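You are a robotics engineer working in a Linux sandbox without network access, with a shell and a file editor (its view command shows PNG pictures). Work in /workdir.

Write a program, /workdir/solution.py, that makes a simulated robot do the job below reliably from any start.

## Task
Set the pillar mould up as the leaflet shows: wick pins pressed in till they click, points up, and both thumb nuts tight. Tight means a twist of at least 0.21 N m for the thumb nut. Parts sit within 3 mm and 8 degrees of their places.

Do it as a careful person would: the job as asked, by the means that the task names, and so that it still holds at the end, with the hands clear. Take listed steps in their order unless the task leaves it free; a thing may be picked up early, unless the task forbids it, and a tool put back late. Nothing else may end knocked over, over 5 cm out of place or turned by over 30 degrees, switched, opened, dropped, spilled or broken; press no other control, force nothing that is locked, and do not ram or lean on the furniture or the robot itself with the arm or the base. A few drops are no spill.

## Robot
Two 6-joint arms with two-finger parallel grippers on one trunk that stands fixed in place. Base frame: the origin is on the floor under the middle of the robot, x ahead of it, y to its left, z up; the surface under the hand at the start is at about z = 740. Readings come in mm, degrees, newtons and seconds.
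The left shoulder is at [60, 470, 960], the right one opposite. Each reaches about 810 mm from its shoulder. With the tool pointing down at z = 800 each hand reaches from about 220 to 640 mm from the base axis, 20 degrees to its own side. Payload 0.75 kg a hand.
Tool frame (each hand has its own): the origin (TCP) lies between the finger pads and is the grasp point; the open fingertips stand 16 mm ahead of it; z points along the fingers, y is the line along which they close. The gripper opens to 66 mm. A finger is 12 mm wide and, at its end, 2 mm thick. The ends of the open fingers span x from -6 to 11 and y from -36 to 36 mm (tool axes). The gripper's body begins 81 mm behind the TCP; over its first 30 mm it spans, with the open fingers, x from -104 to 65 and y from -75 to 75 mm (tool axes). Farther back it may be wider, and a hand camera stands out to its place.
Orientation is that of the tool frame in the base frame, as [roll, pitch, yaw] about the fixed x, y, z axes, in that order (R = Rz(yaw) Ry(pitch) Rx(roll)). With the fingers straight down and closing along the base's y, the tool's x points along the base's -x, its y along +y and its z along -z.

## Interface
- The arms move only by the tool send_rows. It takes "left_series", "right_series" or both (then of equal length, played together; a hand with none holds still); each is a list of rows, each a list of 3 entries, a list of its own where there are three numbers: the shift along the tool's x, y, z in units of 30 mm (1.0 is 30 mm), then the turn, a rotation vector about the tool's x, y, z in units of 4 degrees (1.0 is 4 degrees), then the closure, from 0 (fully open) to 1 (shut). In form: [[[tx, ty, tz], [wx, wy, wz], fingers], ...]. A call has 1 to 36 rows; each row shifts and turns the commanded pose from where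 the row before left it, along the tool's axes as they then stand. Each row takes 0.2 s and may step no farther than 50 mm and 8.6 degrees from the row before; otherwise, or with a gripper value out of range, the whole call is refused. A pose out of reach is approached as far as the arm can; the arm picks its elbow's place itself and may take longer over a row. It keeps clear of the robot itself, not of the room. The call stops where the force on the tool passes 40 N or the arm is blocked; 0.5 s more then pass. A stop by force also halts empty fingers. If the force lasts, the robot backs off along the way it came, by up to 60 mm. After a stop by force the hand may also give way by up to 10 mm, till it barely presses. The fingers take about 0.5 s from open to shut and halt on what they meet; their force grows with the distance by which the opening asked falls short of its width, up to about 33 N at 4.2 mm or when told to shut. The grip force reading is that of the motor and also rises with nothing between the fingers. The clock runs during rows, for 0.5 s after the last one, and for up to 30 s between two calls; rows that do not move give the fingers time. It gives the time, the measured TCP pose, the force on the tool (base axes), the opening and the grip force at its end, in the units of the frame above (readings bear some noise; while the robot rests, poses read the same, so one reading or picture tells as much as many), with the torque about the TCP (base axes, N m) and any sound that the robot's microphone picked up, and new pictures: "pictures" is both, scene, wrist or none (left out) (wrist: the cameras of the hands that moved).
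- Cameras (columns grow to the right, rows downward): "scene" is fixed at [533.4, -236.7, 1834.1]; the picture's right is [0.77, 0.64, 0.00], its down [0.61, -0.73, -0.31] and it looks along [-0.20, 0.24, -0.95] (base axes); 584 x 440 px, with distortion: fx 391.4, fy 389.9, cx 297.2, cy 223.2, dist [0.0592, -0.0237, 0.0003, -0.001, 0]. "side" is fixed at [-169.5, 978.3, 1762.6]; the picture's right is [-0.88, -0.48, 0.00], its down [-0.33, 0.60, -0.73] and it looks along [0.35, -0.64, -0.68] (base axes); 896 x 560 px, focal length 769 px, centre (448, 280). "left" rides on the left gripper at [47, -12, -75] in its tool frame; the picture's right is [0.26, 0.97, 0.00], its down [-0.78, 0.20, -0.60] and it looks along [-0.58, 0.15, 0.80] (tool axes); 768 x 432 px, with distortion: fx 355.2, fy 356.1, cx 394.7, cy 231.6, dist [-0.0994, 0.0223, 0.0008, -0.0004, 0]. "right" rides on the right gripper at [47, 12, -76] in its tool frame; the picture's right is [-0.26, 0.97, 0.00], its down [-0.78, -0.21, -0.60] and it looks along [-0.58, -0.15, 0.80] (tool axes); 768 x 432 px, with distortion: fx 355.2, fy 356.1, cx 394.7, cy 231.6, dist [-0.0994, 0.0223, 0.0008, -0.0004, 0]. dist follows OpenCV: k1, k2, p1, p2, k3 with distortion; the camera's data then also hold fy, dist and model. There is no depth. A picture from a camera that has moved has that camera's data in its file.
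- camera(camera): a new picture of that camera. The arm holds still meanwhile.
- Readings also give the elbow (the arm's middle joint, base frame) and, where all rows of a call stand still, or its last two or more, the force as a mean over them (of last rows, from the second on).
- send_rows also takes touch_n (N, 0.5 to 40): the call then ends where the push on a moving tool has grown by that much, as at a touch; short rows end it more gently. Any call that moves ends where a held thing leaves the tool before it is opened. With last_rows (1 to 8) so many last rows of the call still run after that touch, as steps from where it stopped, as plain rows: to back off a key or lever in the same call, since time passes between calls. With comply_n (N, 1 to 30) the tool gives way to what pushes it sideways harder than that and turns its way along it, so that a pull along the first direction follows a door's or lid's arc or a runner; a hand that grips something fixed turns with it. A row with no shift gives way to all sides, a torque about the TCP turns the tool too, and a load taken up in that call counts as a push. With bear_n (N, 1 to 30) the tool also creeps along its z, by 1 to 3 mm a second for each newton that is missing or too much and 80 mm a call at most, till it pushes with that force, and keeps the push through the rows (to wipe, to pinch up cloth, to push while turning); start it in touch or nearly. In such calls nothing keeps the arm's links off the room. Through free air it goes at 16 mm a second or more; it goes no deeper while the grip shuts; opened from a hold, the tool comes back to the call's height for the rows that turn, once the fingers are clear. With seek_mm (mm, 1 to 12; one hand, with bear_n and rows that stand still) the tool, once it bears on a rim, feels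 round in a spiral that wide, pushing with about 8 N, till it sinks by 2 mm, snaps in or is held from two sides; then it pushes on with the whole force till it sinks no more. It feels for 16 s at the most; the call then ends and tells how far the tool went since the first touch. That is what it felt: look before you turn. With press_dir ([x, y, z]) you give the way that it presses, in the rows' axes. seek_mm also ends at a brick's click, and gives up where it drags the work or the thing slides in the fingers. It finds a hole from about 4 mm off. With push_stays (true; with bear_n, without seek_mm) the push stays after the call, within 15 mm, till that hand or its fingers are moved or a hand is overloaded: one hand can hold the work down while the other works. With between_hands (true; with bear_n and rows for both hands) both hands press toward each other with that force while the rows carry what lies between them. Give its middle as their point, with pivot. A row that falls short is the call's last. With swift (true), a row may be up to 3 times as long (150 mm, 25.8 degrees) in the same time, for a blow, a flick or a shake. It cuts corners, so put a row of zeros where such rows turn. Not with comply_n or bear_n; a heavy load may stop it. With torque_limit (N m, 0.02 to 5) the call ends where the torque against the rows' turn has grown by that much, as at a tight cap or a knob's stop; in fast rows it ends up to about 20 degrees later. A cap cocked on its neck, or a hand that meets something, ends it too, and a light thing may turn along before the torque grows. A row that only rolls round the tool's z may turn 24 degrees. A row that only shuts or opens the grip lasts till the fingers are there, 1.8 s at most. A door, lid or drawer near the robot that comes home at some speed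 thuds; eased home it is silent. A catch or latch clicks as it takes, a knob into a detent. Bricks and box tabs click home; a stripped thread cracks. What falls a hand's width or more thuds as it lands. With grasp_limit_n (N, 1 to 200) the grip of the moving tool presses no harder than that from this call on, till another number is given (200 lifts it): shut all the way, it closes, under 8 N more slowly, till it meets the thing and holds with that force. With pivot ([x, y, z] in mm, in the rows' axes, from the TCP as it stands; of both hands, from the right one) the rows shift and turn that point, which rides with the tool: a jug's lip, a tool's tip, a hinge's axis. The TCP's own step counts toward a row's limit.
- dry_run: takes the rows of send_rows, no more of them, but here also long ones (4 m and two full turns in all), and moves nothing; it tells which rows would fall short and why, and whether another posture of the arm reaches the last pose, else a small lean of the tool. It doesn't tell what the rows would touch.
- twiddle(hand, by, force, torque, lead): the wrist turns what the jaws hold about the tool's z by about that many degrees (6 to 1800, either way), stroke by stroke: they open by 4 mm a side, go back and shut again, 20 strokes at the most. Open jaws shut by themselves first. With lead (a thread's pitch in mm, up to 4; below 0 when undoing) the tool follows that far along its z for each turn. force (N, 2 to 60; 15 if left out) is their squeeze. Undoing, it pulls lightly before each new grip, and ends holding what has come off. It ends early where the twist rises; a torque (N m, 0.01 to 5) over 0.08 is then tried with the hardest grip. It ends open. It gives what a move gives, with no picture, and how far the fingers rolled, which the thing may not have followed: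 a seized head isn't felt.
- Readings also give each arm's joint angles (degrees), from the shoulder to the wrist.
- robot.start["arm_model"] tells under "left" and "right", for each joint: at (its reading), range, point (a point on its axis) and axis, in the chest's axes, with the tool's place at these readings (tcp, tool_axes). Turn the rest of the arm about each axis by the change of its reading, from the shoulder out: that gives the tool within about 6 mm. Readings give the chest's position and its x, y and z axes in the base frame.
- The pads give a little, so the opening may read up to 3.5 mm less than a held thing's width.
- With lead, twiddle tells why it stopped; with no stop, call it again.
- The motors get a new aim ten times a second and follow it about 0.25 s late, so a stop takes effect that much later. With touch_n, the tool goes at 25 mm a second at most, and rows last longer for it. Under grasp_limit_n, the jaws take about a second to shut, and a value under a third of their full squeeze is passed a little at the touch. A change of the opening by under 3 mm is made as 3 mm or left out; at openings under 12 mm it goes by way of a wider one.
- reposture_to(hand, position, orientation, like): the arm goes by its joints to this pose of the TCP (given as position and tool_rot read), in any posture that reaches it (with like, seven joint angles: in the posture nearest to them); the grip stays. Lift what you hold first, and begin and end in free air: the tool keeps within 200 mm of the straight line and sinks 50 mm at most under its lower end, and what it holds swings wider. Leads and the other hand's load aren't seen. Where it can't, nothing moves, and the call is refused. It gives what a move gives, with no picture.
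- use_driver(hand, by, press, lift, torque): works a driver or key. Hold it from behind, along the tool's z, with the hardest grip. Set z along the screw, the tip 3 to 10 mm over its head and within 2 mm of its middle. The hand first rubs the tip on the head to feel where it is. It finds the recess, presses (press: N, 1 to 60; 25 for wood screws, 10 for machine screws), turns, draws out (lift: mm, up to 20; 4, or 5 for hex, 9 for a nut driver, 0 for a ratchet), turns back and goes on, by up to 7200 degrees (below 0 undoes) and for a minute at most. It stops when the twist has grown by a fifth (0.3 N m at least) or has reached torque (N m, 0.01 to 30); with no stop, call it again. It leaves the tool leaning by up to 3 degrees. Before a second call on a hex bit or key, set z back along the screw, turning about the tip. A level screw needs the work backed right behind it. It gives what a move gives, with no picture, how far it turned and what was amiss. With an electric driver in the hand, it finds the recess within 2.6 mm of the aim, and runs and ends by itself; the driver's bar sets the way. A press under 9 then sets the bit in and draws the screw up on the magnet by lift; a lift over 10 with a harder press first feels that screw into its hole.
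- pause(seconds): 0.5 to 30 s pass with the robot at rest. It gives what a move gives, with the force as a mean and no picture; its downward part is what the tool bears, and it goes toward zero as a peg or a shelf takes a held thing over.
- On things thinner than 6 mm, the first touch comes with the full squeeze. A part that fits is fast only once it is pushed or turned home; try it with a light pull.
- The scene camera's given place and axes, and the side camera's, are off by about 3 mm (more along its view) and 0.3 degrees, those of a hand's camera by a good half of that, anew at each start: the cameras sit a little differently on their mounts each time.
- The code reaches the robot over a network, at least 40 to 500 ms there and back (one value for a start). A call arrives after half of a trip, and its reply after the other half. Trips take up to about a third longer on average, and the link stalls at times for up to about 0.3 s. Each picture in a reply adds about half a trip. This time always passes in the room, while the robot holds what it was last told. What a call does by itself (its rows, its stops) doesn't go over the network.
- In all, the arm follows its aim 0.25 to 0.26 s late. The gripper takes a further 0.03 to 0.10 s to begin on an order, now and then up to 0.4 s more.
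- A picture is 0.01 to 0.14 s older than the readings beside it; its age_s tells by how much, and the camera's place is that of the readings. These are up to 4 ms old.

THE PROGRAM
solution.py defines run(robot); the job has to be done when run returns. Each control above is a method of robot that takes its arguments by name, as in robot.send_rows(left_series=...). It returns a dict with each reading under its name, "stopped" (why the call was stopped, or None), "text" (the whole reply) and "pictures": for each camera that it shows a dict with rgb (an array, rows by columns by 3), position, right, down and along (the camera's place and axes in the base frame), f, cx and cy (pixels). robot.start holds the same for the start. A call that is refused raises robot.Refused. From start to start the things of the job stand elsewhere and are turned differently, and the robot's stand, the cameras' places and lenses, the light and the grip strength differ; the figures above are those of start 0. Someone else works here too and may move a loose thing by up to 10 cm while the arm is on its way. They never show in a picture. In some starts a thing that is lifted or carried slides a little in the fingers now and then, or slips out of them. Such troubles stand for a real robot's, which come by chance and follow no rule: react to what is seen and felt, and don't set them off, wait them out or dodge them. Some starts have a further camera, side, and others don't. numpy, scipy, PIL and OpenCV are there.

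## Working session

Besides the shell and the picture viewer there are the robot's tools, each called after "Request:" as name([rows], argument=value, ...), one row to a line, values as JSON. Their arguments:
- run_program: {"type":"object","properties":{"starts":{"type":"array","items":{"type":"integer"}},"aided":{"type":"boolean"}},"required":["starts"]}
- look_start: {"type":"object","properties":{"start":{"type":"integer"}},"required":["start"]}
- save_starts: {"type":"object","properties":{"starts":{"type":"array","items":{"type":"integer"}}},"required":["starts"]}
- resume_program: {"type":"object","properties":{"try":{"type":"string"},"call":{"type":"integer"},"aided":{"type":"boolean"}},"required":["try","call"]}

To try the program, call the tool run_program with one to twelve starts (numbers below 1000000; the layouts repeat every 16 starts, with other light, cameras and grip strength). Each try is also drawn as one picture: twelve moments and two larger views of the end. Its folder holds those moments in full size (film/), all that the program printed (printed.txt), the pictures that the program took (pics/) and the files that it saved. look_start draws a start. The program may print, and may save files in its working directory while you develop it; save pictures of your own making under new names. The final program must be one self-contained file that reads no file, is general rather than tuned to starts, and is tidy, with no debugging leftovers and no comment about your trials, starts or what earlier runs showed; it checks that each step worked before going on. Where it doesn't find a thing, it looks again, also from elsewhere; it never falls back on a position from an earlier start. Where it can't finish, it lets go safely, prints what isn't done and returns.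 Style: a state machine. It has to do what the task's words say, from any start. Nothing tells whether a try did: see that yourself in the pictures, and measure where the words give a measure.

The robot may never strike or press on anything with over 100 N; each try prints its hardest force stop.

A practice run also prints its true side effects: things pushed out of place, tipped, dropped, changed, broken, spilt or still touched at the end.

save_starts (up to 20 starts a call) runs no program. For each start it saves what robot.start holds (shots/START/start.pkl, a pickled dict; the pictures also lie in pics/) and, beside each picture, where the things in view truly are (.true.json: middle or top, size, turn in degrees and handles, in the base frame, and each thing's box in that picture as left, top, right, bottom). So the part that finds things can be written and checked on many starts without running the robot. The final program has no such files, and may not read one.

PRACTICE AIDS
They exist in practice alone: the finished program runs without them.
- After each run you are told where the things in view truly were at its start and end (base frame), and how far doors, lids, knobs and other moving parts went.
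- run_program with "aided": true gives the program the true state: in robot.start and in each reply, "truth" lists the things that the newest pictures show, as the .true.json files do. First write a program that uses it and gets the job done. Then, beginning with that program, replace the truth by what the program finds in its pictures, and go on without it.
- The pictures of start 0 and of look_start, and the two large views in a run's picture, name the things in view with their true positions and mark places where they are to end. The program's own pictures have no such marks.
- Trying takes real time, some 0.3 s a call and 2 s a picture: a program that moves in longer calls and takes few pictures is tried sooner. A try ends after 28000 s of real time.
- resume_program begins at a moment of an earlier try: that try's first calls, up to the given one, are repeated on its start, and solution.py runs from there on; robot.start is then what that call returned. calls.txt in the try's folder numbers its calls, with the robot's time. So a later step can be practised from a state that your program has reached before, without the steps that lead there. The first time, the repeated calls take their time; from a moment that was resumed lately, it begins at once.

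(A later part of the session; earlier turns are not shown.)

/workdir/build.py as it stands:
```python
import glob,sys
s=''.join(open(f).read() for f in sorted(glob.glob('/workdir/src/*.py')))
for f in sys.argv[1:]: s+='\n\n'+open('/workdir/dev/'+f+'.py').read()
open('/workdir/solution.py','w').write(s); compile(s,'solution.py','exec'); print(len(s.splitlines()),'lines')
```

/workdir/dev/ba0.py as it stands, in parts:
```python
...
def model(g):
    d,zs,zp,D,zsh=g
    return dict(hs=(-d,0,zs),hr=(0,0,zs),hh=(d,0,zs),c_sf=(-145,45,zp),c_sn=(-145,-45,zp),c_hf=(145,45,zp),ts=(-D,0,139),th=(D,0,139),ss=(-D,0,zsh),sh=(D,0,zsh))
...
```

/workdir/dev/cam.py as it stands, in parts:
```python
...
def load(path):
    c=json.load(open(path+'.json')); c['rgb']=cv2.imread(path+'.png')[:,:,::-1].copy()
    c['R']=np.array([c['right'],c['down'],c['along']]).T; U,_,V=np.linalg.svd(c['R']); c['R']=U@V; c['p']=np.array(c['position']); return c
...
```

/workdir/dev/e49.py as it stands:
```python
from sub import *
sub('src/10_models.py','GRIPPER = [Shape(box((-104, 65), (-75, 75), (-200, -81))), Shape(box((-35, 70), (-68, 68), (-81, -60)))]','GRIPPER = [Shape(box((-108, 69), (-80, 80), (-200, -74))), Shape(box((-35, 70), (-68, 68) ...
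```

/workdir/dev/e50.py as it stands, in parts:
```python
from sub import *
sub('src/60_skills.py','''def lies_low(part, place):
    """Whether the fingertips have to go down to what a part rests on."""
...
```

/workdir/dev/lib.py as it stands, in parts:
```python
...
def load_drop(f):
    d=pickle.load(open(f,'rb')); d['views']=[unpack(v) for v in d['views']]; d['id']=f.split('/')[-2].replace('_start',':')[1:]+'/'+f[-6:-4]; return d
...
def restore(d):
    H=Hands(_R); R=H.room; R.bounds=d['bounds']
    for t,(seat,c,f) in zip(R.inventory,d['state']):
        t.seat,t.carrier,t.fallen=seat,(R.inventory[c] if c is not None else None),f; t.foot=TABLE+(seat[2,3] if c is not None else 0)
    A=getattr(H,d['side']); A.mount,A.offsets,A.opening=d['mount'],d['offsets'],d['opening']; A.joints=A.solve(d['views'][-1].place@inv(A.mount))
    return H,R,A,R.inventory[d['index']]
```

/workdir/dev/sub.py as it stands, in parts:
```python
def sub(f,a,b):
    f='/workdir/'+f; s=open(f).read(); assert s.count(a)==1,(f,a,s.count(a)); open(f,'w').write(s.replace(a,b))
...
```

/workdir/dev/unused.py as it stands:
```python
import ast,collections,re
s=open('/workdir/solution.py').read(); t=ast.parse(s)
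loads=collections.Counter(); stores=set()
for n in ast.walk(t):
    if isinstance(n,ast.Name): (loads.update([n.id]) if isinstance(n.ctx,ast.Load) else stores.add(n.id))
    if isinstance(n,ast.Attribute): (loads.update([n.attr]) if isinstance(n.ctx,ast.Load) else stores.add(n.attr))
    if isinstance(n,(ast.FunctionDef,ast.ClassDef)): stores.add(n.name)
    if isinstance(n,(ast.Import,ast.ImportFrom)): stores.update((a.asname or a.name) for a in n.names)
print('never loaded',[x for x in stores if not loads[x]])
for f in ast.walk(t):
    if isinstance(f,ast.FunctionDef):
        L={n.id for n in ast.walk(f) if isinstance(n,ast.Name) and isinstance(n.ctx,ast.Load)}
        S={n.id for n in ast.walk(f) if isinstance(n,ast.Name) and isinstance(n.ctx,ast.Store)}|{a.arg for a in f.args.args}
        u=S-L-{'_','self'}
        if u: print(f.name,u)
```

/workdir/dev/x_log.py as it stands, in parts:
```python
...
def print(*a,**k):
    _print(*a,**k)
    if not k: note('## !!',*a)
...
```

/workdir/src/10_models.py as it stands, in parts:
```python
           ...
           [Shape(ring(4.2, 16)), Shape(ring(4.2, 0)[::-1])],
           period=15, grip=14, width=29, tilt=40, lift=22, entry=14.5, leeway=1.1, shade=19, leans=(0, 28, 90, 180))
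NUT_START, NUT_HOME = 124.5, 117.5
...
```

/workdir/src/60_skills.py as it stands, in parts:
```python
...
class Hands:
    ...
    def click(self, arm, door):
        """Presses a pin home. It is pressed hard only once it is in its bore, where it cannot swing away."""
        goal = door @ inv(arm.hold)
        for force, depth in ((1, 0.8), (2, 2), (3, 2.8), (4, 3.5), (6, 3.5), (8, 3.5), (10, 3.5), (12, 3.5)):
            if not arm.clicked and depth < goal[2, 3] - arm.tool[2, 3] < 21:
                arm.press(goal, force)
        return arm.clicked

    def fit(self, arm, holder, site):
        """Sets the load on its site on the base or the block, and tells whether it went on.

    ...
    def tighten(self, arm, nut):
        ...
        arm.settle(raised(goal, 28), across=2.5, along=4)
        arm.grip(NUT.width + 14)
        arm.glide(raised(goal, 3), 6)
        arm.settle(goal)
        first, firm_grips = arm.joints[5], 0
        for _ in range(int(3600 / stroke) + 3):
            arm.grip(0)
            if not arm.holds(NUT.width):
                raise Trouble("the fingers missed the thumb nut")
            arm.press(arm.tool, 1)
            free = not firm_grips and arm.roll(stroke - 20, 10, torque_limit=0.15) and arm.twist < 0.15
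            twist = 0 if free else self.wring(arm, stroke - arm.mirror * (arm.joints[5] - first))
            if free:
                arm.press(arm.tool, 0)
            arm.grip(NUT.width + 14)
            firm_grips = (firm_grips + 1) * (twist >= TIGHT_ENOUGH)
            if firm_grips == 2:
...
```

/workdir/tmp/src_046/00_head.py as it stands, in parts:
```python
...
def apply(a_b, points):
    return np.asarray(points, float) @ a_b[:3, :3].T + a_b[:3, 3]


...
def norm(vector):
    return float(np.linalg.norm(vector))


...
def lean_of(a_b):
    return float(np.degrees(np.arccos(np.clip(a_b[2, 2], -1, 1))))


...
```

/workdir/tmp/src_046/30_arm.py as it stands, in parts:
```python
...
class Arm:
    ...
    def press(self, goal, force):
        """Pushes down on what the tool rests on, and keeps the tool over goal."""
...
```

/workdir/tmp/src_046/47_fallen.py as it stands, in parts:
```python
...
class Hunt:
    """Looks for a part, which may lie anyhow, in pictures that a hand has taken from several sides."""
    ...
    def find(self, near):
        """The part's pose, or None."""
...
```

```bash
cd /workdir/dev && cat > e51.py <<'E'
from sub import *
sub('src/60_skills.py','''                arm.press(goal, force)
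        return arm.clicked
''','''                arm.press(goal, force)
        if arm.clicked:
            arm.press(goal, 5)
        return arm.clicked
''')
sub('src/10_models.py','leans=(0, 28, 90, 180))','leans=(0, 28, 90, 150, 180))')
E
python3 e51.py; cat > h3.py <<'E'
from lib import *
fs=[f for f in sorted(glob.glob('../runs/0*/hunt_*.pkl')) if (lambda d:d['name']=='thumb nut' and 'state' in d and d['truth'])(pickle.load(open(f,'rb')))]
k=0
for f in fs:
    d=load_drop(f); tr=[t for t in d['truth'] if 'nut' in t['name'] and 730<t['centre'][2]<800 and (t['centre'][2]!=770 or t['tilt']) and norm(np.array(t['centre'][:2])-d['near'][:2])<220]
    if not tr: continue
    k+=1
    if k%2!=int(sys.argv[1]): continue
    try: H,R,A,T=restore(d)
    except Exception as e: continue
    t0=time.time(); h=Hunt(R,A,d['views'],T); L=[]; ag=h.agree
    def agree(p,s):
        r=ag(p,s); L.append((s,round(r[0],2),round(lean_of(r[1])))); return r
    h.agree=agree; p=h.find(d['near'])
    print(d['id'],'%.0fs'%(time.time()-t0),None if p is None else (apply(p,T.model.centre).round(),round(lean_of(p))),[(t['centre'],t['tilt']) for t in tr],'up',max([l[1:] for l in L if l[2]<60],default=0),'dn',max([l[1:] for l in L if l[2]>120],default=0),flush=True)
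E
timeout 560 python3 h3.py 0 > ../tmp/h30 & timeout 560 python3 h3.py 1 > ../tmp/h31; wait; sort ../tmp/h30 ../tmp/h31
```

```text
35:99/19 17s (array([ 378., -330.,  759.]), 1) [([385.0, -328.0, 760.0], 0)] up (0.96, 1) dn (0.86, 178)
35:99/65 17s (array([ 412., -208.,  764.]), 91) [([417.0, -206.0, 767.0], 90)] up (0.59, 28) dn (0.68, 150)
37:112/27 17s (array([ 377., -206.,  757.]), 1) [([375.0, -211.0, 760.0], 0)] up (0.93, 1) dn (0.81, 179)
37:114/47 17s (array([ 432., -348.,  757.]), 0) [([423.0, -355.0, 760.0], 0)] up (0.95, 0) dn (0.82, 177)
37:114/80 17s (array([ 414., -306.,  755.]), 1) [([405.0, -313.0, 760.0], 0)] up (0.92, 1) dn (0.77, 179)
37:121/16 13s (array([ 366., -251.,  760.]), 179) [([361.0, -257.0, 760.0], 180)] up (0.86, 1) dn (0.93, 180)
37:121/47 14s (array([ 358., -323.,  760.]), 179) [([361.0, -257.0, 760.0], 180), ([352.0, -328.0, 760.0], 180)] up (0.85, 1) dn (0.93, 179)
37:127/66 17s (array([ 461., -290.,  763.]), 91) [([454.0, -290.0, 767.0], 90)] up (0.54, 28) dn (0.58, 151)
37:137/21 17s (array([ 417., -231.,  761.]), 1) [([411.0, -238.0, 760.0], 0)] up (0.96, 1) dn (0.74, 150)
40:161/25 17s (array([ 501., -416.,  759.]), 179) [([507.0, -414.0, 760.0], 180)] up (0.85, 2) dn (0.93, 180)
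40:163/66 14s (array([ 397., -330.,  759.]), 180) [([404.0, -328.0, 760.0], 180)] up (0.84, 2) dn (0.94, 180)
40:170/09 17s (array([ 432., -310.,  768.]), 148) [([433.0, -307.0, 767.0], 147)] up (0.85, 28) dn (0.95, 149)
40:170/78 17s (array([ 460., -324.,  759.]), 2) [([461.0, -321.0, 760.0], 0)] up (0.96, 2) dn (0.81, 178)
40:174/38 17s (array([ 488., -306.,  757.]), 179) [([489.0, -305.0, 760.0], 180)] up (0.84, 2) dn (0.94, 180)
40:174/84 8s (array([ 313., -303.,  747.]), 179) [([314.0, -304.0, 748.0], 180)] up (0.73, 27) dn (0.82, 179)
40:175/21 15s (array([ 357., -148.,  765.]), 3) [([354.0, -148.0, 766.0], 0)] up (0.8, 3) dn (0.69, 150)
40:176/88 15s (array([ 315., -287.,  760.]), 2) [([314.0, -291.0, 760.0], 0)] up (0.93, 2) dn (0.83, 178)
45:209/90 18s (array([ 517., -456.,  761.]), 89) [([520.0, -454.0, 766.0], 90)] up (0.51, 29) dn (0.57, 149)
49:232/15 18s (array([ 462., -150.,  755.]), 1) [([458.0, -150.0, 760.0], 0)] up (0.94, 1) dn (0.81, 179)
49:234/42 18s (array([ 485., -335.,  760.]), 179) [([487.0, -331.0, 760.0], 180)] up (0.85, 2) dn (0.93, 179)
49:236/01 18s (array([ 545., -323.,  766.]), 145) [([543.0, -320.0, 767.0], 143)] up (0.88, 28) dn (0.92, 146)
49:236/79 18s (array([ 538., -478.,  756.]), 1) [([536.0, -475.0, 760.0], 0)] up (0.95, 1) dn (0.82, 180)
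49:237/14 18s (array([ 472., -302.,  758.]), 27) [([471.0, -304.0, 763.0], 28)] up (0.93, 28) dn (0.84, 153)
49:237/81 17s (array([ 533., -347.,  759.]), 180) [([534.0, -350.0, 760.0], 180)] up (0.85, 2) dn (0.93, 180)
49:238/38 9s (array([ 346., -307.,  754.]), 90) [([343.0, -306.0, 755.0], 90)] up (0.55, 29) dn (0.59, 152)
49:240/20 12s (array([ 345., -352.,  760.]), 179) [([343.0, -357.0, 760.0], 180)] up (0.83, 2) dn (0.92, 179)
49:244/60 15s (array([ 457., -141.,  760.]), 179) [([463.0, -138.0, 760.0], 180)] up (0.65, 27) dn (0.79, 179)
49:244/62 16s (array([ 438., -187.,  759.]), 179) [([444.0, -185.0, 760.0], 180)] up (0.86, 1) dn (0.9, 179)
49:244/98 16s (array([ 473., -119.,  759.]), 179) [([478.0, -117.0, 760.0], 180)] up (0.84, 1) dn (0.93, 179)
```

```bash
cd /workdir && python3 build.py && python3 dev/unused.py; awk 'length>128' solution.py; python3 -c "import solution"; cp solution.py tmp/final_050.py; rm -rf tmp/src_050; cp -r src tmp/src_050
```

```text
2225 lines
never loaded ['finish', 'give_up', 'choose', 'survey', 'recover', '_', '__call__']
```

Request:
run_program(starts=[256,257,258,259,260,261,262,263,264,265,266,267])

```text
start 256: the program ran to its end; ended at 1221 s after 616 calls; force stops 0; side effects: none; picture: runs/050_start256/film.png
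truly, at the start (base frame, mm): mould base middle [379.0, 114.0, 809.0], turned 172.0 degrees; square mould tube middle [425.0, 449.0, 782.0], turned -119.0 degrees; round mould tube middle [298.0, 496.0, 782.0], turned -5.0 degrees; hexagonal mould tube middle [295.0, 298.0, 782.0], turned -42.0 degrees; bridge bar middle [421.0, -274.0, 771.0], turned -112.0 degrees; washer middle [372.0, -168.0, 764.0], turned -112.0 degrees; washer middle [352.0, -218.0, 764.0], turned -112.0 degrees; wick pin middle [509.0, 378.0, 803.0], turned -93.0 degrees; wick pin middle [507.0, 328.0, 803.0], turned -93.0 degrees; wick pin middle [504.0, 278.0, 803.0], turned -93.0 degrees; thumb nut middle [332.0, -268.0, 770.0], turned -112.0 degrees; thumb nut middle [312.0, -318.0, 770.0], turned -112.0 degrees; parts board middle [379.0, -258.0, 753.0], turned -112.0 degrees; pin block middle [508.0, 329.0, 757.0], turned -93.0 degrees; leaflet middle [657.0, 67.0, 873.0], turned -91.0 degrees
truly, at the end (base frame, mm): mould base middle [278.0, -38.0, 809.0], turned 86.0 degrees; square mould tube middle [273.0, -109.0, 800.0], turned 176.0 degrees; round mould tube middle [278.0, -38.0, 800.0], turned -142.0 degrees; hexagonal mould tube middle [284.0, 34.0, 800.0], turned -154.0 degrees; bridge bar middle [279.0, -38.0, 848.0], turned -94.0 degrees; washer middle [268.0, -160.0, 855.0], turned -124.0 degrees; washer middle [288.0, 84.0, 855.0], turned -95.0 degrees; wick pin middle [284.0, 34.0, 813.0], turned -2.0 degrees; wick pin middle [278.0, -38.0, 813.0], turned -142.0 degrees; wick pin middle [273.0, -109.0, 813.0], turned -111.0 degrees; thumb nut middle [269.0, -159.0, 865.0], turned -119.0 degrees; thumb nut middle [288.0, 84.0, 865.0], turned -102.0 degrees;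 parts board middle [379.0, -258.0, 753.0], turned -112.0 degrees; pin block middle [505.0, 329.0, 757.0], turned -94.0 degrees
The mould is set up.

start 257: the program ran to its end; ended at 1354 s after 724 calls; force stops 0; side effects: none; picture: runs/050_start257/film.png
truly, at the start (base frame, mm): mould base middle [536.0, 4.0, 809.0], turned 60.0 degrees; square mould tube middle [433.0, 254.0, 782.0], turned -42.0 degrees; round mould tube middle [527.0, 290.0, 782.0], turned 134.0 degrees; hexagonal mould tube middle [370.0, -103.0, 782.0], turned 150.0 degrees; bridge bar middle [579.0, -401.0, 771.0], turned -115.0 degrees; washer middle [536.0, -292.0, 764.0], turned -115.0 degrees; washer middle [514.0, -341.0, 764.0], turned -115.0 degrees; wick pin middle [640.0, 343.0, 803.0], turned -100.0 degrees; wick pin middle [631.0, 294.0, 803.0], turned -100.0 degrees; wick pin middle [622.0, 245.0, 803.0], turned -100.0 degrees; thumb nut middle [491.0, -390.0, 770.0], turned -115.0 degrees; thumb nut middle [468.0, -439.0, 770.0], turned -115.0 degrees; parts board middle [539.0, -382.0, 753.0], turned -115.0 degrees
truly, at the end (base frame, mm): mould base middle [410.0, -205.0, 809.0], turned 83.0 degrees; square mould tube middle [401.0, -277.0, 800.0], turned -97.0 degrees; round mould tube middle [410.0, -205.0, 800.0], turned 79.0 degrees; hexagonal mould tube middle [420.0, -134.0, 800.0], turned 143.0 degrees; bridge bar middle [410.0, -206.0, 848.0], turned -97.0 degrees; washer middle [394.0, -327.0, 855.0], turned -112.0 degrees; washer middle [426.0, -85.0, 855.0], turned -127.0 degrees; wick pin middle [400.0, -277.0, 813.0], turned 174.0 degrees; wick pin middle [419.0, -134.0, 813.0], turned -47.0 degrees; wick pin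 middle [410.0, -205.0, 813.0], turned -178.0 degrees; thumb nut middle [394.0, -326.0, 865.0], turned -165.0 degrees; thumb nut middle [426.0, -84.0, 865.0], turned -88.0 degrees; parts board middle [539.0, -382.0, 753.0], turned -115.0 degrees
The mould is set up.

start 258: the program ran to its end; ended at 1463 s after 742 calls; force stops 0; side effects: none; picture: runs/050_start258/film.png
truly, at the start (base frame, mm): mould base middle [396.0, 19.0, 809.0], turned -79.0 degrees; square mould tube middle [350.0, 318.0, 782.0], turned 143.0 degrees; round mould tube middle [474.0, 443.0, 782.0], turned 93.0 degrees; hexagonal mould tube middle [514.0, 101.0, 782.0], turned 15.0 degrees; bridge bar middle [493.0, -321.0, 771.0], turned -96.0 degrees; washer middle [417.0, -231.0, 764.0], turned -96.0 degrees; washer middle [411.0, -285.0, 764.0], turned -96.0 degrees; wick pin middle [490.0, 342.0, 803.0], turned -77.0 degrees; wick pin middle [502.0, 294.0, 803.0], turned -77.0 degrees; wick pin middle [513.0, 245.0, 803.0], turned -77.0 degrees; thumb nut middle [405.0, -339.0, 770.0], turned -96.0 degrees; thumb nut middle [399.0, -392.0, 770.0], turned -96.0 degrees; pin block middle [503.0, 295.0, 757.0], turned -77.0 degrees; parts board middle [448.0, -316.0, 753.0], turned -96.0 degrees
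truly, at the end (base frame, mm): mould base middle [364.0, -34.0, 809.0], turned -90.0 degrees; square mould tube middle [365.0, 39.0, 800.0], turned 90.0 degrees; round mould tube middle [364.0, -34.0, 800.0], turned 41.0 degrees; hexagonal mould tube middle [364.0, -105.0, 800.0], turned 90.0 degrees; bridge bar middle [364.0, -34.0, 848.0], turned -90.0 degrees; washer middle [363.0, -156.0, 855.0], turned -1.0 degrees; washer middle [364.0, 88.0, 855.0], turned -90.0 degrees; wick pin middle [364.0, -106.0, 813.0], turned -150.0 degrees; wick pin middle [364.0, -34.0, 813.0], turned -101.0 degrees; wick pin middle [364.0, 38.0, 813.0], turned 71.0 degrees; thumb nut middle [364.0, -156.0, 865.0], turned -125.0 degrees; thumb nut middle [365.0, 88.0, 865.0], turned -62.0 degrees; parts board middle [448.0, -316.0, 753.0], turned -96.0 degrees; pin block middle [501.0, 295.0, 757.0], turned -77.0 degrees
fit: the bridge bar slipped out
The mould is set up.

start 259: the program ran to its end; ended at 1452 s after 713 calls; force stops 0; side effects: none; picture: runs/050_start259/film.png
truly, at the start (base frame, mm): mould base middle [503.0, 67.0, 809.0], turned 24.0 degrees; square mould tube middle [401.0, 316.0, 782.0], turned -86.0 degrees; round mould tube middle [394.0, 245.0, 782.0], turned 160.0 degrees; hexagonal mould tube middle [621.0, 403.0, 782.0], turned 159.0 degrees; bridge bar middle [469.0, -293.0, 771.0], turned -109.0 degrees; washer middle [414.0, -189.0, 764.0], turned -109.0 degrees; washer middle [397.0, -241.0, 764.0], turned -109.0 degrees; wick pin middle [508.0, 403.0, 803.0], turned -78.0 degrees; wick pin middle [519.0, 355.0, 803.0], turned -78.0 degrees; wick pin middle [529.0, 306.0, 803.0], turned -78.0 degrees;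 thumb nut middle [380.0, -292.0, 770.0], turned -109.0 degrees; thumb nut middle [362.0, -343.0, 770.0], turned -109.0 degrees; parts board middle [426.0, -279.0, 753.0], turned -109.0 degrees; pin block middle [520.0, 356.0, 757.0], turned -78.0 degrees
truly, at the end (base frame, mm): mould base middle [344.0, 9.0, 809.0], turned 90.0 degrees; square mould tube middle [345.0, -62.0, 800.0], turned -90.0 degrees; round mould tube middle [344.0, 9.0, 800.0], turned -151.0 degrees; hexagonal mould tube middle [344.0, 82.0, 800.0], turned 90.0 degrees; bridge bar middle [344.0, 9.0, 848.0], turned -90.0 degrees; washer middle [345.0, -113.0, 855.0], turned -15.0 degrees; washer middle [343.0, 131.0, 855.0], turned -81.0 degrees; wick pin middle [344.0, 81.0, 813.0], turned 27.0 degrees; wick pin middle [344.0, 9.0, 813.0], turned -72.0 degrees; wick pin middle [345.0, -63.0, 813.0], turned -133.0 degrees; thumb nut middle [345.0, -113.0, 865.0], turned -94.0 degrees; thumb nut middle [344.0, 131.0, 865.0], turned -133.0 degrees; parts board middle [426.0, -279.0, 753.0], turned -109.0 degrees; pin block middle [517.0, 356.0, 757.0], turned -78.0 degrees
The mould is set up.

start 260: the program ran to its end; ended at 1457 s after 889 calls; force stops 0; side effects: none; picture: runs/050_start260/film.png
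truly, at the start (base frame, mm): mould base middle [534.0, 126.0, 809.0], turned 141.0 degrees; square mould tube middle [798.0, 329.0, 782.0], turned 111.0 degrees; round mould tube middle [464.0, 389.0, 782.0], turned -55.0 degrees; hexagonal mould tube middle [567.0, 301.0, 782.0], turned -104.0 degrees; bridge bar middle [544.0, -231.0, 771.0], turned -110.0 degrees; washer middle [493.0, -126.0, 764.0], turned -110.0 degrees; washer middle [474.0, -176.0, 764.0], turned -110.0 degrees; wick pin middle [615.0, 511.0, 803.0], turned -99.0 degrees; wick pin middle [606.0, 462.0, 803.0], turned -99.0 degrees; wick pin middle [598.0, 412.0, 803.0], turned -99.0 degrees; thumb nut middle [455.0, -227.0, 770.0], turned -110.0 degrees; thumb nut middle [436.0, -278.0, 770.0], turned -110.0 degrees; parts board middle [502.0, -216.0, 753.0], turned -110.0 degrees; pin block middle [608.0, 462.0, 757.0], turned -99.0 degrees
truly, at the end (base frame, mm): mould base middle [394.0, -4.0, 809.0], turned 88.0 degrees; square mould tube middle [392.0, -76.0, 800.0], turned -92.0 degrees; round mould tube middle [394.0, -4.0, 800.0], turned -97.0 degrees; hexagonal mould tube middle [396.0, 68.0, 800.0], turned -152.0 degrees; bridge bar middle [394.0, -4.0, 848.0], turned -92.0 degrees; wick pin middle [396.0, 68.0, 813.0], turned -15.0 degrees; wick pin middle [394.0, -4.0, 813.0], turned 161.0 degrees; wick pin middle [392.0, -76.0, 813.0], turned -117.0 degrees; thumb nut middle [390.0, -126.0, 865.0], turned -145.0 degrees; thumb nut middle [398.0, 118.0, 865.0], turned -173.0 degrees
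The mould is set up.

start 261: the program ran to its end; ended at 1691 s after 844 calls; force stops 0; side effects: none; picture: runs/050_start261/film.png
truly, at the start (base frame, mm): mould base middle [504.0, -36.0, 809.0], turned -178.0 degrees; square mould tube middle [687.0, 214.0, 782.0], turned 17.0 degrees; round mould tube middle [382.0, 150.0, 782.0], turned -36.0 degrees; hexagonal mould tube middle [458.0, 430.0, 782.0], turned 111.0 degrees; bridge bar middle [528.0, -245.0, 771.0], turned -71.0 degrees; washer middle [421.0, -197.0, 764.0], turned -71.0 degrees; washer middle [439.0, -248.0, 764.0], turned -71.0 degrees; wick pin middle [536.0, 317.0, 803.0], turned -85.0 degrees; wick pin middle [540.0, 268.0, 803.0], turned -85.0 degrees; wick pin middle [545.0, 218.0, 803.0], turned -85.0 degrees; thumb nut middle [457.0, -299.0, 770.0], turned -71.0 degrees; thumb nut middle [475.0, -350.0, 770.0], turned -71.0 degrees; parts board middle [486.0, -260.0, 753.0], turned -71.0 degrees
truly, at the end (base frame, mm): mould base middle [377.0, 7.0, 809.0], turned 90.0 degrees; square mould tube middle [377.0, -64.0, 800.0], turned 0.0 degrees; round mould tube middle [377.0, 8.0, 800.0], turned -56.0 degrees; hexagonal mould tube middle [378.0, 80.0, 800.0], turned 30.0 degrees; bridge bar middle [377.0, 8.0, 848.0], turned -91.0 degrees; washer middle [376.0, -115.0, 855.0], turned 29.0 degrees; washer middle [378.0, 129.0, 855.0], turned 14.0 degrees; wick pin middle [378.0, 79.0, 813.0], turned 15.0 degrees; wick pin middle [377.0, 7.0, 813.0], turned -93.0 degrees; wick pin middle [376.0, -65.0, 813.0], turned -121.0 degrees; thumb nut middle [376.0, -115.0, 865.0], turned -128.0 degrees; thumb nut middle [378.0, 129.0, 865.0], turned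 -98.0 degrees
The mould is set up.

start 262: the program ran to its end; ended at 1469 s after 824 calls; force stops 0; side effects: none; picture: runs/050_start262/film.png
truly, at the start (base frame, mm): mould base middle [527.0, -127.0, 809.0], turned -83.0 degrees; square mould tube middle [397.0, 65.0, 782.0], turned -94.0 degrees; round mould tube middle [521.0, 96.0, 782.0], turned -42.0 degrees; hexagonal mould tube middle [392.0, -58.0, 782.0], turned 67.0 degrees; bridge bar middle [587.0, -468.0, 771.0], turned -113.0 degrees; washer middle [540.0, -361.0, 764.0], turned -113.0 degrees; washer middle [519.0, -410.0, 764.0], turned -113.0 degrees; wick pin middle [585.0, 292.0, 803.0], turned -99.0 degrees; wick pin middle [577.0, 243.0, 803.0], turned -99.0 degrees; wick pin middle [569.0, 193.0, 803.0], turned -99.0 degrees; thumb nut middle [498.0, -460.0, 770.0], turned -113.0 degrees; thumb nut middle [477.0, -510.0, 770.0], turned -113.0 degrees; pin block middle [579.0, 243.0, 757.0], turned -99.0 degrees; parts board middle [546.0, -451.0, 753.0], turned -113.0 degrees
truly, at the end (base frame, mm): mould base middle [436.0, -244.0, 809.0], turned -101.0 degrees; square mould tube middle [450.0, -173.0, 800.0], turned -101.0 degrees; round mould tube middle [436.0, -244.0, 800.0], turned -69.0 degrees; hexagonal mould tube middle [423.0, -315.0, 800.0], turned 79.0 degrees; bridge bar middle [436.0, -245.0, 848.0], turned -101.0 degrees; washer middle [459.0, -125.0, 855.0], turned -87.0 degrees; washer middle [413.0, -364.0, 855.0], turned -146.0 degrees; wick pin middle [422.0, -315.0, 813.0], turned -173.0 degrees; wick pin middle [436.0, -244.0, 813.0], turned -89.0 degrees; wick pin middle [450.0, -174.0, 813.0], turned 69.0 degrees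; thumb nut middle [459.0, -125.0, 865.0], turned -122.0 degrees; thumb nut middle [413.0, -364.0, 865.0], turned -119.0 degrees; parts board middle [546.0, -451.0, 753.0], turned -113.0 degrees
pick: the bridge bar slipped out
The mould is set up.

start 263: the program ran to its end; ended at 1254 s after 698 calls; force stops 0; side effects: none; picture: runs/050_start263/film.png
truly, at the start (base frame, mm): mould base middle [363.0, -176.0, 809.0], turned -12.0 degrees; square mould tube middle [275.0, -4.0, 782.0], turned 62.0 degrees; round mould tube middle [249.0, 365.0, 782.0], turned -74.0 degrees; hexagonal mould tube middle [467.0, -5.0, 782.0], turned -89.0 degrees; bridge bar middle [395.0, -424.0, 771.0], turned -75.0 degrees; washer middle [293.0, -367.0, 764.0], turned -75.0 degrees; washer middle [306.0, -420.0, 764.0], turned -75.0 degrees; wick pin middle [392.0, 224.0, 803.0], turned -109.0 degrees; wick pin middle [375.0, 177.0, 803.0], turned -109.0 degrees; wick pin middle [359.0, 130.0, 803.0], turned -109.0 degrees; thumb nut middle [320.0, -472.0, 770.0], turned -75.0 degrees; thumb nut middle [334.0, -524.0, 770.0], turned -75.0 degrees; pin block middle [377.0, 177.0, 757.0], turned -109.0 degrees; parts board middle [352.0, -436.0, 753.0], turned -75.0 degrees; leaflet middle [702.0, -117.0, 873.0], turned -105.0 degrees
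truly, at the end (base frame, mm): mould base middle [337.0, -123.0, 809.0], turned -72.0 degrees; square mould tube middle [315.0, -54.0, 800.0], turned 18.0 degrees; round mould tube middle [337.0, -122.0, 800.0], turned -128.0 degrees; hexagonal mould tube middle [360.0, -191.0, 800.0], turned -72.0 degrees; bridge bar middle [338.0, -123.0, 848.0], turned 108.0 degrees; washer middle [299.0, -7.0, 855.0], turned -41.0 degrees; washer middle [375.0, -239.0, 855.0], turned -12.0 degrees; wick pin middle [360.0, -191.0, 813.0], turned -119.0 degrees; wick pin middle [337.0, -123.0, 813.0], turned -73.0 degrees; wick pin middle [315.0, -54.0, 813.0], turned 88.0 degrees; thumb nut middle [299.0, -7.0, 865.0], turned -21.0 degrees; thumb nut middle [376.0, -239.0, 865.0], turned -62.0 degrees; parts board middle [352.0, -436.0, 753.0], turned -75.0 degrees; pin block middle [376.0, 177.0, 757.0], turned -109.0 degrees
The mould is set up.

start 264: the program ran to its end; ended at 1387 s after 753 calls; force stops 0; side effects: none; picture: runs/050_start264/film.png
truly, at the start (base frame, mm): mould base middle [532.0, 41.0, 809.0], turned -55.0 degrees; square mould tube middle [361.0, 484.0, 782.0], turned 159.0 degrees; round mould tube middle [408.0, 392.0, 782.0], turned -71.0 degrees; hexagonal mould tube middle [417.0, 274.0, 782.0], turned 11.0 degrees; bridge bar middle [504.0, -257.0, 771.0], turned -98.0 degrees; washer middle [431.0, -166.0, 764.0], turned -98.0 degrees; washer middle [423.0, -219.0, 764.0], turned -98.0 degrees; wick pin middle [571.0, 342.0, 803.0], turned -95.0 degrees; wick pin middle [566.0, 292.0, 803.0], turned -95.0 degrees; wick pin middle [561.0, 242.0, 803.0], turned -95.0 degrees; thumb nut middle [416.0, -273.0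, 770.0], turned -98.0 degrees; thumb nut middle [409.0, -326.0, 770.0], turned -98.0 degrees; pin block middle [567.0, 293.0, 757.0], turned -96.0 degrees; parts board middle [459.0, -251.0, 753.0], turned -98.0 degrees
truly, at the end (base frame, mm): mould base middle [336.0, -77.0, 809.0], turned -91.0 degrees; square mould tube middle [337.0, -5.0, 800.0], turned 89.0 degrees; round mould tube middle [336.0, -77.0, 800.0], turned -168.0 degrees; hexagonal mould tube middle [335.0, -149.0, 800.0], turned -31.0 degrees; bridge bar middle [336.0, -78.0, 848.0], turned -91.0 degrees; washer middle [335.0, -199.0, 855.0], turned -46.0 degrees; washer middle [338.0, 45.0, 855.0], turned 165.0 degrees; wick pin middle [335.0, -149.0, 813.0], turned -165.0 degrees; wick pin middle [336.0, -77.0, 813.0], turned -106.0 degrees; thumb nut middle [335.0, -199.0, 865.0], turned -110.0 degrees; thumb nut middle [337.0, 45.0, 865.0], turned -97.0 degrees; parts board middle [459.0, -251.0, 753.0], turned -98.0 degrees
pick: the square tube is not where it was
fit: the round tube slipped out
The mould is set up.

start 265: the program ran to its end; ended at 1109 s after 608 calls; force stops 0; side effects: none; picture: runs/050_start265/film.png
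truly, at the start (base frame, mm): mould base middle [300.0, 229.0, 809.0], turned -92.0 degrees; square mould tube middle [505.0, 158.0, 782.0], turned 72.0 degrees; round mould tube middle [540.0, 518.0, 782.0], turned -49.0 degrees; hexagonal mould tube middle [322.0, 13.0, 782.0], turned -37.0 degrees; bridge bar middle [415.0, -283.0, 771.0], turned -113.0 degrees; washer middle [368.0, -176.0, 764.0], turned -113.0 degrees; washer middle [347.0, -226.0, 764.0], turned -113.0 degrees; wick pin middle [397.0, 274.0, 803.0], turned -82.0 degrees; wick pin middle [404.0, 224.0, 803.0], turned -82.0 degrees; wick pin middle [411.0, 175.0, 803.0], turned -82.0 degrees; thumb nut middle [326.0, -275.0, 770.0], turned -113.0 degrees; thumb nut middle [305.0, -325.0, 770.0], turned -113.0 degrees; pin block middle [406.0, 225.0, 757.0], turned -82.0 degrees; parts board middle [374.0, -266.0, 753.0], turned -113.0 degrees
truly, at the end (base frame, mm): mould base middle [325.0, 30.0, 809.0], turned -83.0 degrees; square mould tube middle [316.0, 102.0, 800.0], turned 7.0 degrees; round mould tube middle [324.0, 31.0, 800.0], turned -102.0 degrees; hexagonal mould tube middle [333.0, -41.0, 800.0], turned -23.0 degrees; bridge bar middle [325.0, 31.0, 848.0], turned -83.0 degrees; washer middle [339.0, -91.0, 855.0], turned 7.0 degrees; washer middle [310.0, 152.0, 855.0], turned -114.0 degrees; wick pin middle [333.0, -41.0, 813.0], turned -155.0 degrees; wick pin middle [325.0, 30.0, 813.0], turned -58.0 degrees; wick pin middle [316.0, 102.0, 813.0], turned 69.0 degrees; thumb nut middle [339.0, -91.0, 865.0], turned -131.0 degrees; thumb nut middle [310.0, 151.0, 865.0], turned -165.0 degrees; parts board middle [374.0, -266.0, 753.0], turned -113.0 degrees; pin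 block middle [405.0, 223.0, 757.0], turned -82.0 degrees
The mould is set up.

start 266: the program ran to its end; ended at 1322 s after 713 calls; force stops 0; side effects: none; picture: runs/050_start266/film.png
truly, at the start (base frame, mm): mould base middle [510.0, 24.0, 809.0], turned -111.0 degrees; square mould tube middle [621.0, 367.0, 782.0], turned 70.0 degrees; round mould tube middle [342.0, 195.0, 782.0], turned -104.0 degrees; hexagonal mould tube middle [371.0, -118.0, 782.0], turned 14.0 degrees; bridge bar middle [520.0, -312.0, 771.0], turned -87.0 degrees; washer middle [431.0, -235.0, 764.0], turned -87.0 degrees; washer middle [433.0, -289.0, 764.0], turned -87.0 degrees; wick pin middle [491.0, 371.0, 803.0], turned -124.0 degrees; wick pin middle [463.0, 329.0, 803.0], turned -124.0 degrees; wick pin middle [435.0, 288.0, 803.0], turned -124.0 degrees; thumb nut middle [436.0, -343.0, 770.0], turned -87.0 degrees; thumb nut middle [438.0, -397.0, 770.0], turned -87.0 degrees; parts board middle [475.0, -314.0, 753.0], turned -87.0 degrees; pin block middle [465.0, 329.0, 757.0], turned -124.0 degrees
truly, at the end (base frame, mm): mould base middle [328.0, -88.0, 809.0], turned -84.0 degrees; square mould tube middle [320.0, -16.0, 800.0], turned -174.0 degrees; round mould tube middle [328.0, -87.0, 800.0], turned 1.0 degrees; hexagonal mould tube middle [335.0, -159.0, 800.0], turned 36.0 degrees; bridge bar middle [328.0, -88.0, 848.0], turned -84.0 degrees; washer middle [340.0, -209.0, 855.0], turned -24.0 degrees; washer middle [316.0, 34.0, 855.0], turned -54.0 degrees; wick pin middle [335.0, -159.0, 813.0], turned 145.0 degrees; wick pin middle [328.0, -88.0, 813.0], turned -96.0 degrees; wick pin middle [320.0, -16.0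, 813.0], turned -71.0 degrees; thumb nut middle [340.0, -209.0, 865.0], turned -118.0 degrees; thumb nut middle [315.0, 34.0, 865.0], turned -57.0 degrees; pin block middle [462.0, 329.0, 757.0], turned -125.0 degrees; parts board middle [475.0, -314.0, 753.0], turned -87.0 degrees
The mould is set up.

start 267: the program ran to its end; ended at 1129 s after 688 calls; force stops 0; side effects: none; picture: runs/050_start267/film.png
truly, at the start (base frame, mm): mould base middle [401.0, -17.0, 809.0], turned -127.0 degrees; square mould tube middle [355.0, 177.0, 782.0], turned -87.0 degrees; round mould tube middle [392.0, 380.0, 782.0], turned 70.0 degrees; hexagonal mould tube middle [523.0, 413.0, 782.0], turned -117.0 degrees; bridge bar middle [450.0, -363.0, 771.0], turned -78.0 degrees; washer middle [350.0, -301.0, 764.0], turned -78.0 degrees; washer middle [361.0, -354.0, 764.0], turned -78.0 degrees; wick pin middle [610.0, 284.0, 803.0], turned -102.0 degrees; wick pin middle [600.0, 235.0, 803.0], turned -102.0 degrees; wick pin middle [589.0, 186.0, 803.0], turned -102.0 degrees; thumb nut middle [372.0, -407.0, 770.0], turned -78.0 degrees; thumb nut middle [383.0, -460.0, 770.0], turned -78.0 degrees; pin block middle [601.0, 236.0, 757.0], turned -102.0 degrees; parts board middle [406.0, -372.0, 753.0], turned -78.0 degrees; leaflet middle [660.0, -171.0, 873.0], turned -85.0 degrees
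truly, at the end (base frame, mm): mould base middle [373.0, -69.0, 809.0], turned -72.0 degrees; square mould tube middle [351.0, 0.0, 800.0], turned -161.0 degrees; round mould tube middle [373.0, -69.0, 800.0], turned 62.0 degrees; hexagonal mould tube middle [396.0, -137.0, 800.0], turned -131.0 degrees; bridge bar middle [373.0, -68.0, 848.0], turned -72.0 degrees; washer middle [412.0, -184.0, 855.0], turned -42.0 degrees; washer middle [335.0, 47.0, 855.0], turned -42.0 degrees; wick pin middle [373.0, -69.0, 813.0], turned 138.0 degrees; wick pin middle [350.0, 0.0, 813.0], turned 81.0 degrees; wick pin middle [396.0, -137.0, 813.0], turned -99.0 degrees; thumb nut middle [411.0, -184.0, 865.0], turned -33.0 degrees; thumb nut middle [335.0, 47.0, 865.0], turned -47.0 degrees; parts board middle [406.0, -372.0, 753.0], turned -78.0 degrees
pull: the right arm was stopped
The mould is set up.
```

```bash
cd /workdir; cmp solution.py tmp/final_050.py && cmp solution.py runs/050_start260/solution.py && echo same; ls runs/050_start260/pics | grep png | sort -n | tail -14 | tr '\n' ' '; echo; ls runs/050_start264/pics | grep png | sort -n | tr '\n' ' '
```

```text
same
673_right.png 681_right.png 683_right.png 691_right.png 705_right.png 719_right.png 736_right.png 752_right.png 760_right.png 762_right.png 769_right.png 785_right.png 792_right.png 878_left.png 
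000_left.png 000_right.png 000_scene.png 000_side.png 007_scene.png 011_left.png 015_left.png 018_left.png 022_left.png 024_left.png 031_right.png 035_right.png 037_right.png 041_right.png 043_right.png 047_right.png 054_left.png 058_scene.png 062_left.png 066_left.png 070_left.png 073_left.png 078_left.png 080_left.png 089_left.png 107_left.png 112_left.png 138_left.png 143_left.png 146_left.png 156_left.png 158_left.png 178_left.png 183_left.png 198_left.png 200_left.png 220_left.png 223_left.png 230_left.png 233_left.png 253_left.png 260_left.png 263_left.png 268_scene.png 273_left.png 277_left.png 279_left.png 288_left.png 290_left.png 297_left.png 304_left.png 307_left.png 321_scene.png 327_left.png 330_left.png 333_left.png 337_left.png 342_left.png 344_left.png 352_left.png 354_left.png 362_left.png 369_left.png 374_left.png 384_left.png 386_left.png 392_left.png 398_left.png 421_left.png 425_left.png 444_left.png 450_right.png 471_right.png 475_right.png 478_right.png 487_right.png 497_right.png 499_right.png 501_right.png 508_right.png 510_right.png 518_right.png 530_right.png 537_right.png 539_right.png 548_right.png 556_right.png 563_right.png 565_right.png 577_right.png 585_right.png 592_right.png 594_right.png 603_right.png 626_right.png 635_left.png 724_right.png 
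```

View /workdir/runs/050_start260/film.png

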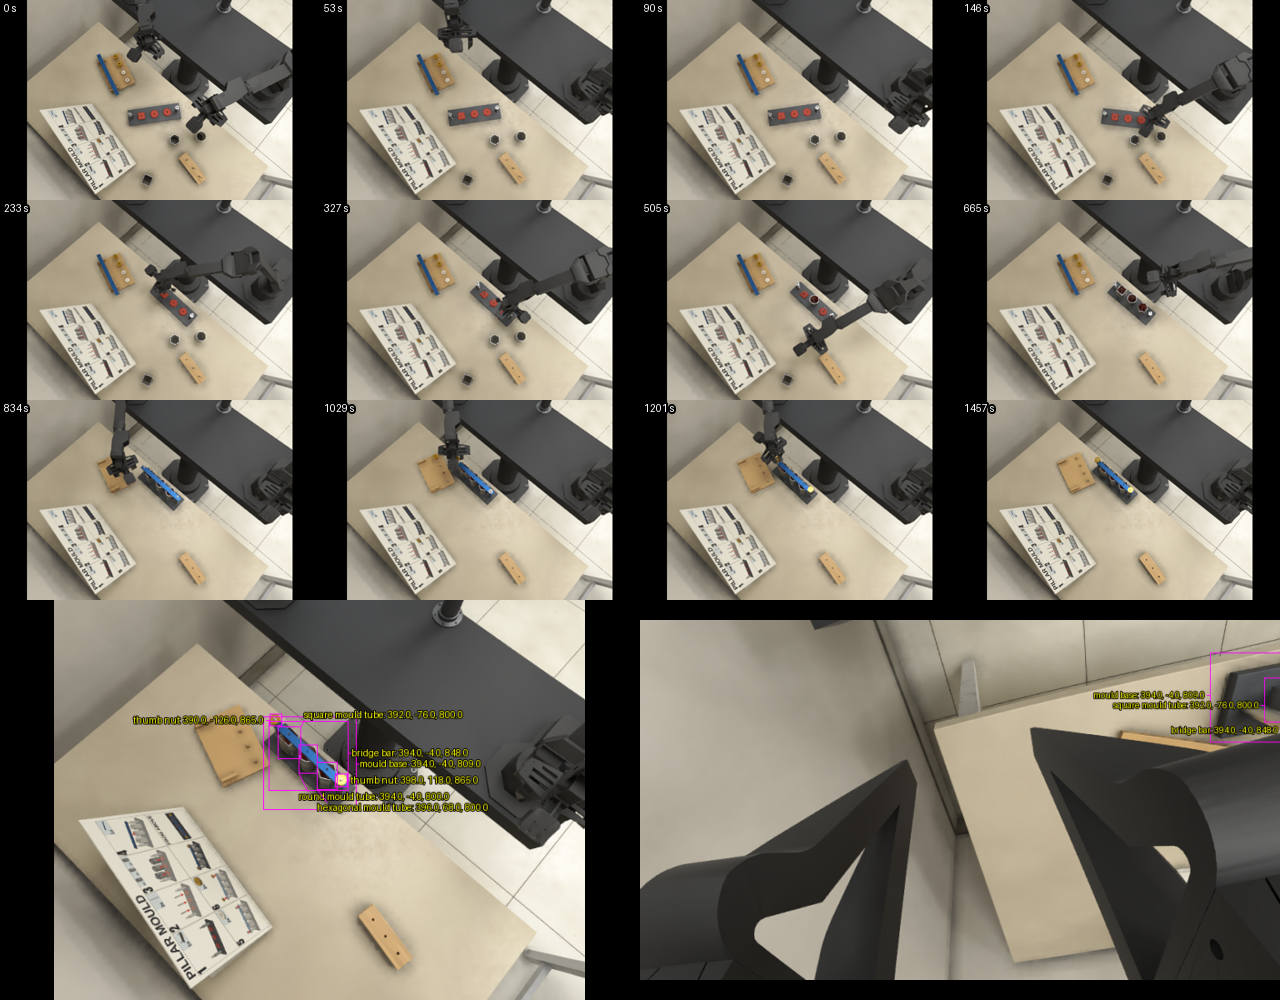

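View /workdir/runs/050_start264/film.png

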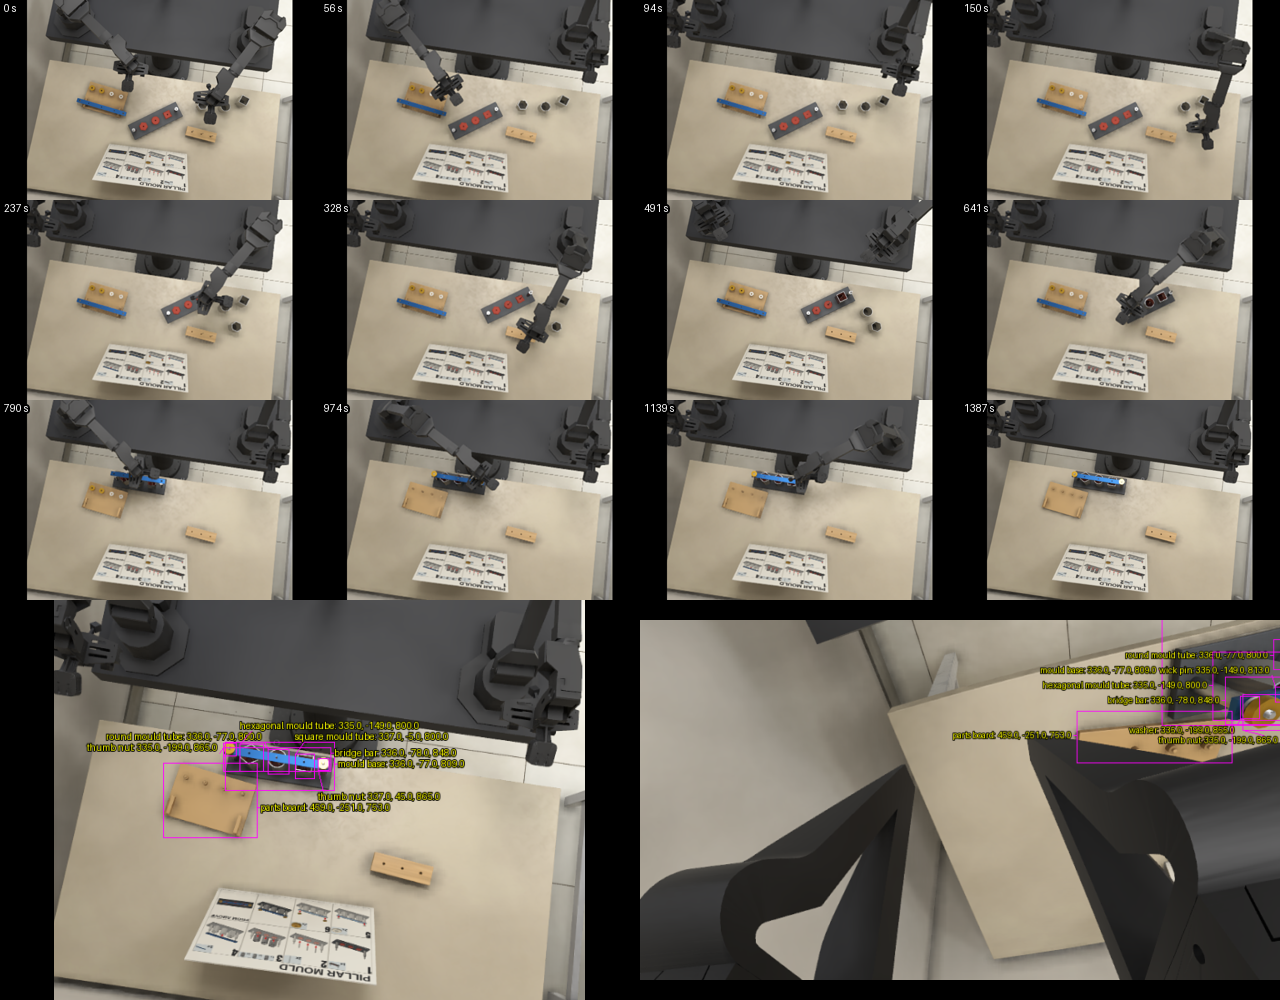

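```bash
cd /workdir && cmp solution.py tmp/final_050.py && echo same && python3 -m py_compile solution.py && wc -l solution.py && grep -nE "open\(|pickle|truth|imwrite|np\.load|np\.save" solution.py; ls -d */050_start* 2>/dev/null | head -20; cat dev/pp.py
```

```text
same
2225 solution.py
runs/050_start256
runs/050_start257
runs/050_start258
runs/050_start259
runs/050_start260
runs/050_start261
runs/050_start262
runs/050_start263
runs/050_start264
runs/050_start265
runs/050_start266
runs/050_start267
import sys,cv2,glob,numpy as np
run=sys.argv[1]; cols=int(sys.argv[2]); sc=float(sys.argv[3]); ims=[]
for n in sys.argv[4:]:
    im=cv2.imread(glob.glob('/workdir/runs/%s/pics/%03d_*.png'%(run,int(n)))[0]); im=cv2.resize(im[::-1,::-1] if im.shape[1]==768 else im,(int(768*sc),int(432*sc)),interpolation=cv2.INTER_AREA); cv2.putText(im,n,(3,16),0,0.6,(0,255,255),2); ims.append(im)
H,W=ims[0].shape[:2]; M=np.zeros(((len(ims)+cols-1)//cols*H,cols*W,3),np.uint8)
for k,i in enumerate(ims): M[k//cols*H:k//cols*H+H,k%cols*W:k%cols*W+W]=i
cv2.imwrite('/workdir/tmp/a.png',M)
```

```bash
cd /workdir && python3 dev/pp.py 050_start260 3 0.6 691 769 792 878 && cp tmp/a.png tmp/chk260.png; python3 dev/pp.py 050_start264 3 0.6 297 508 635 724 && cp tmp/a.png tmp/chk264.png; ls -la tmp/chk26*.png
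```

```text
-rw-r--r-- 1 agent agent 579740 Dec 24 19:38 tmp/chk260.png
-rw-r--r-- 1 agent agent 555089 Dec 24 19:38 tmp/chk264.png
```

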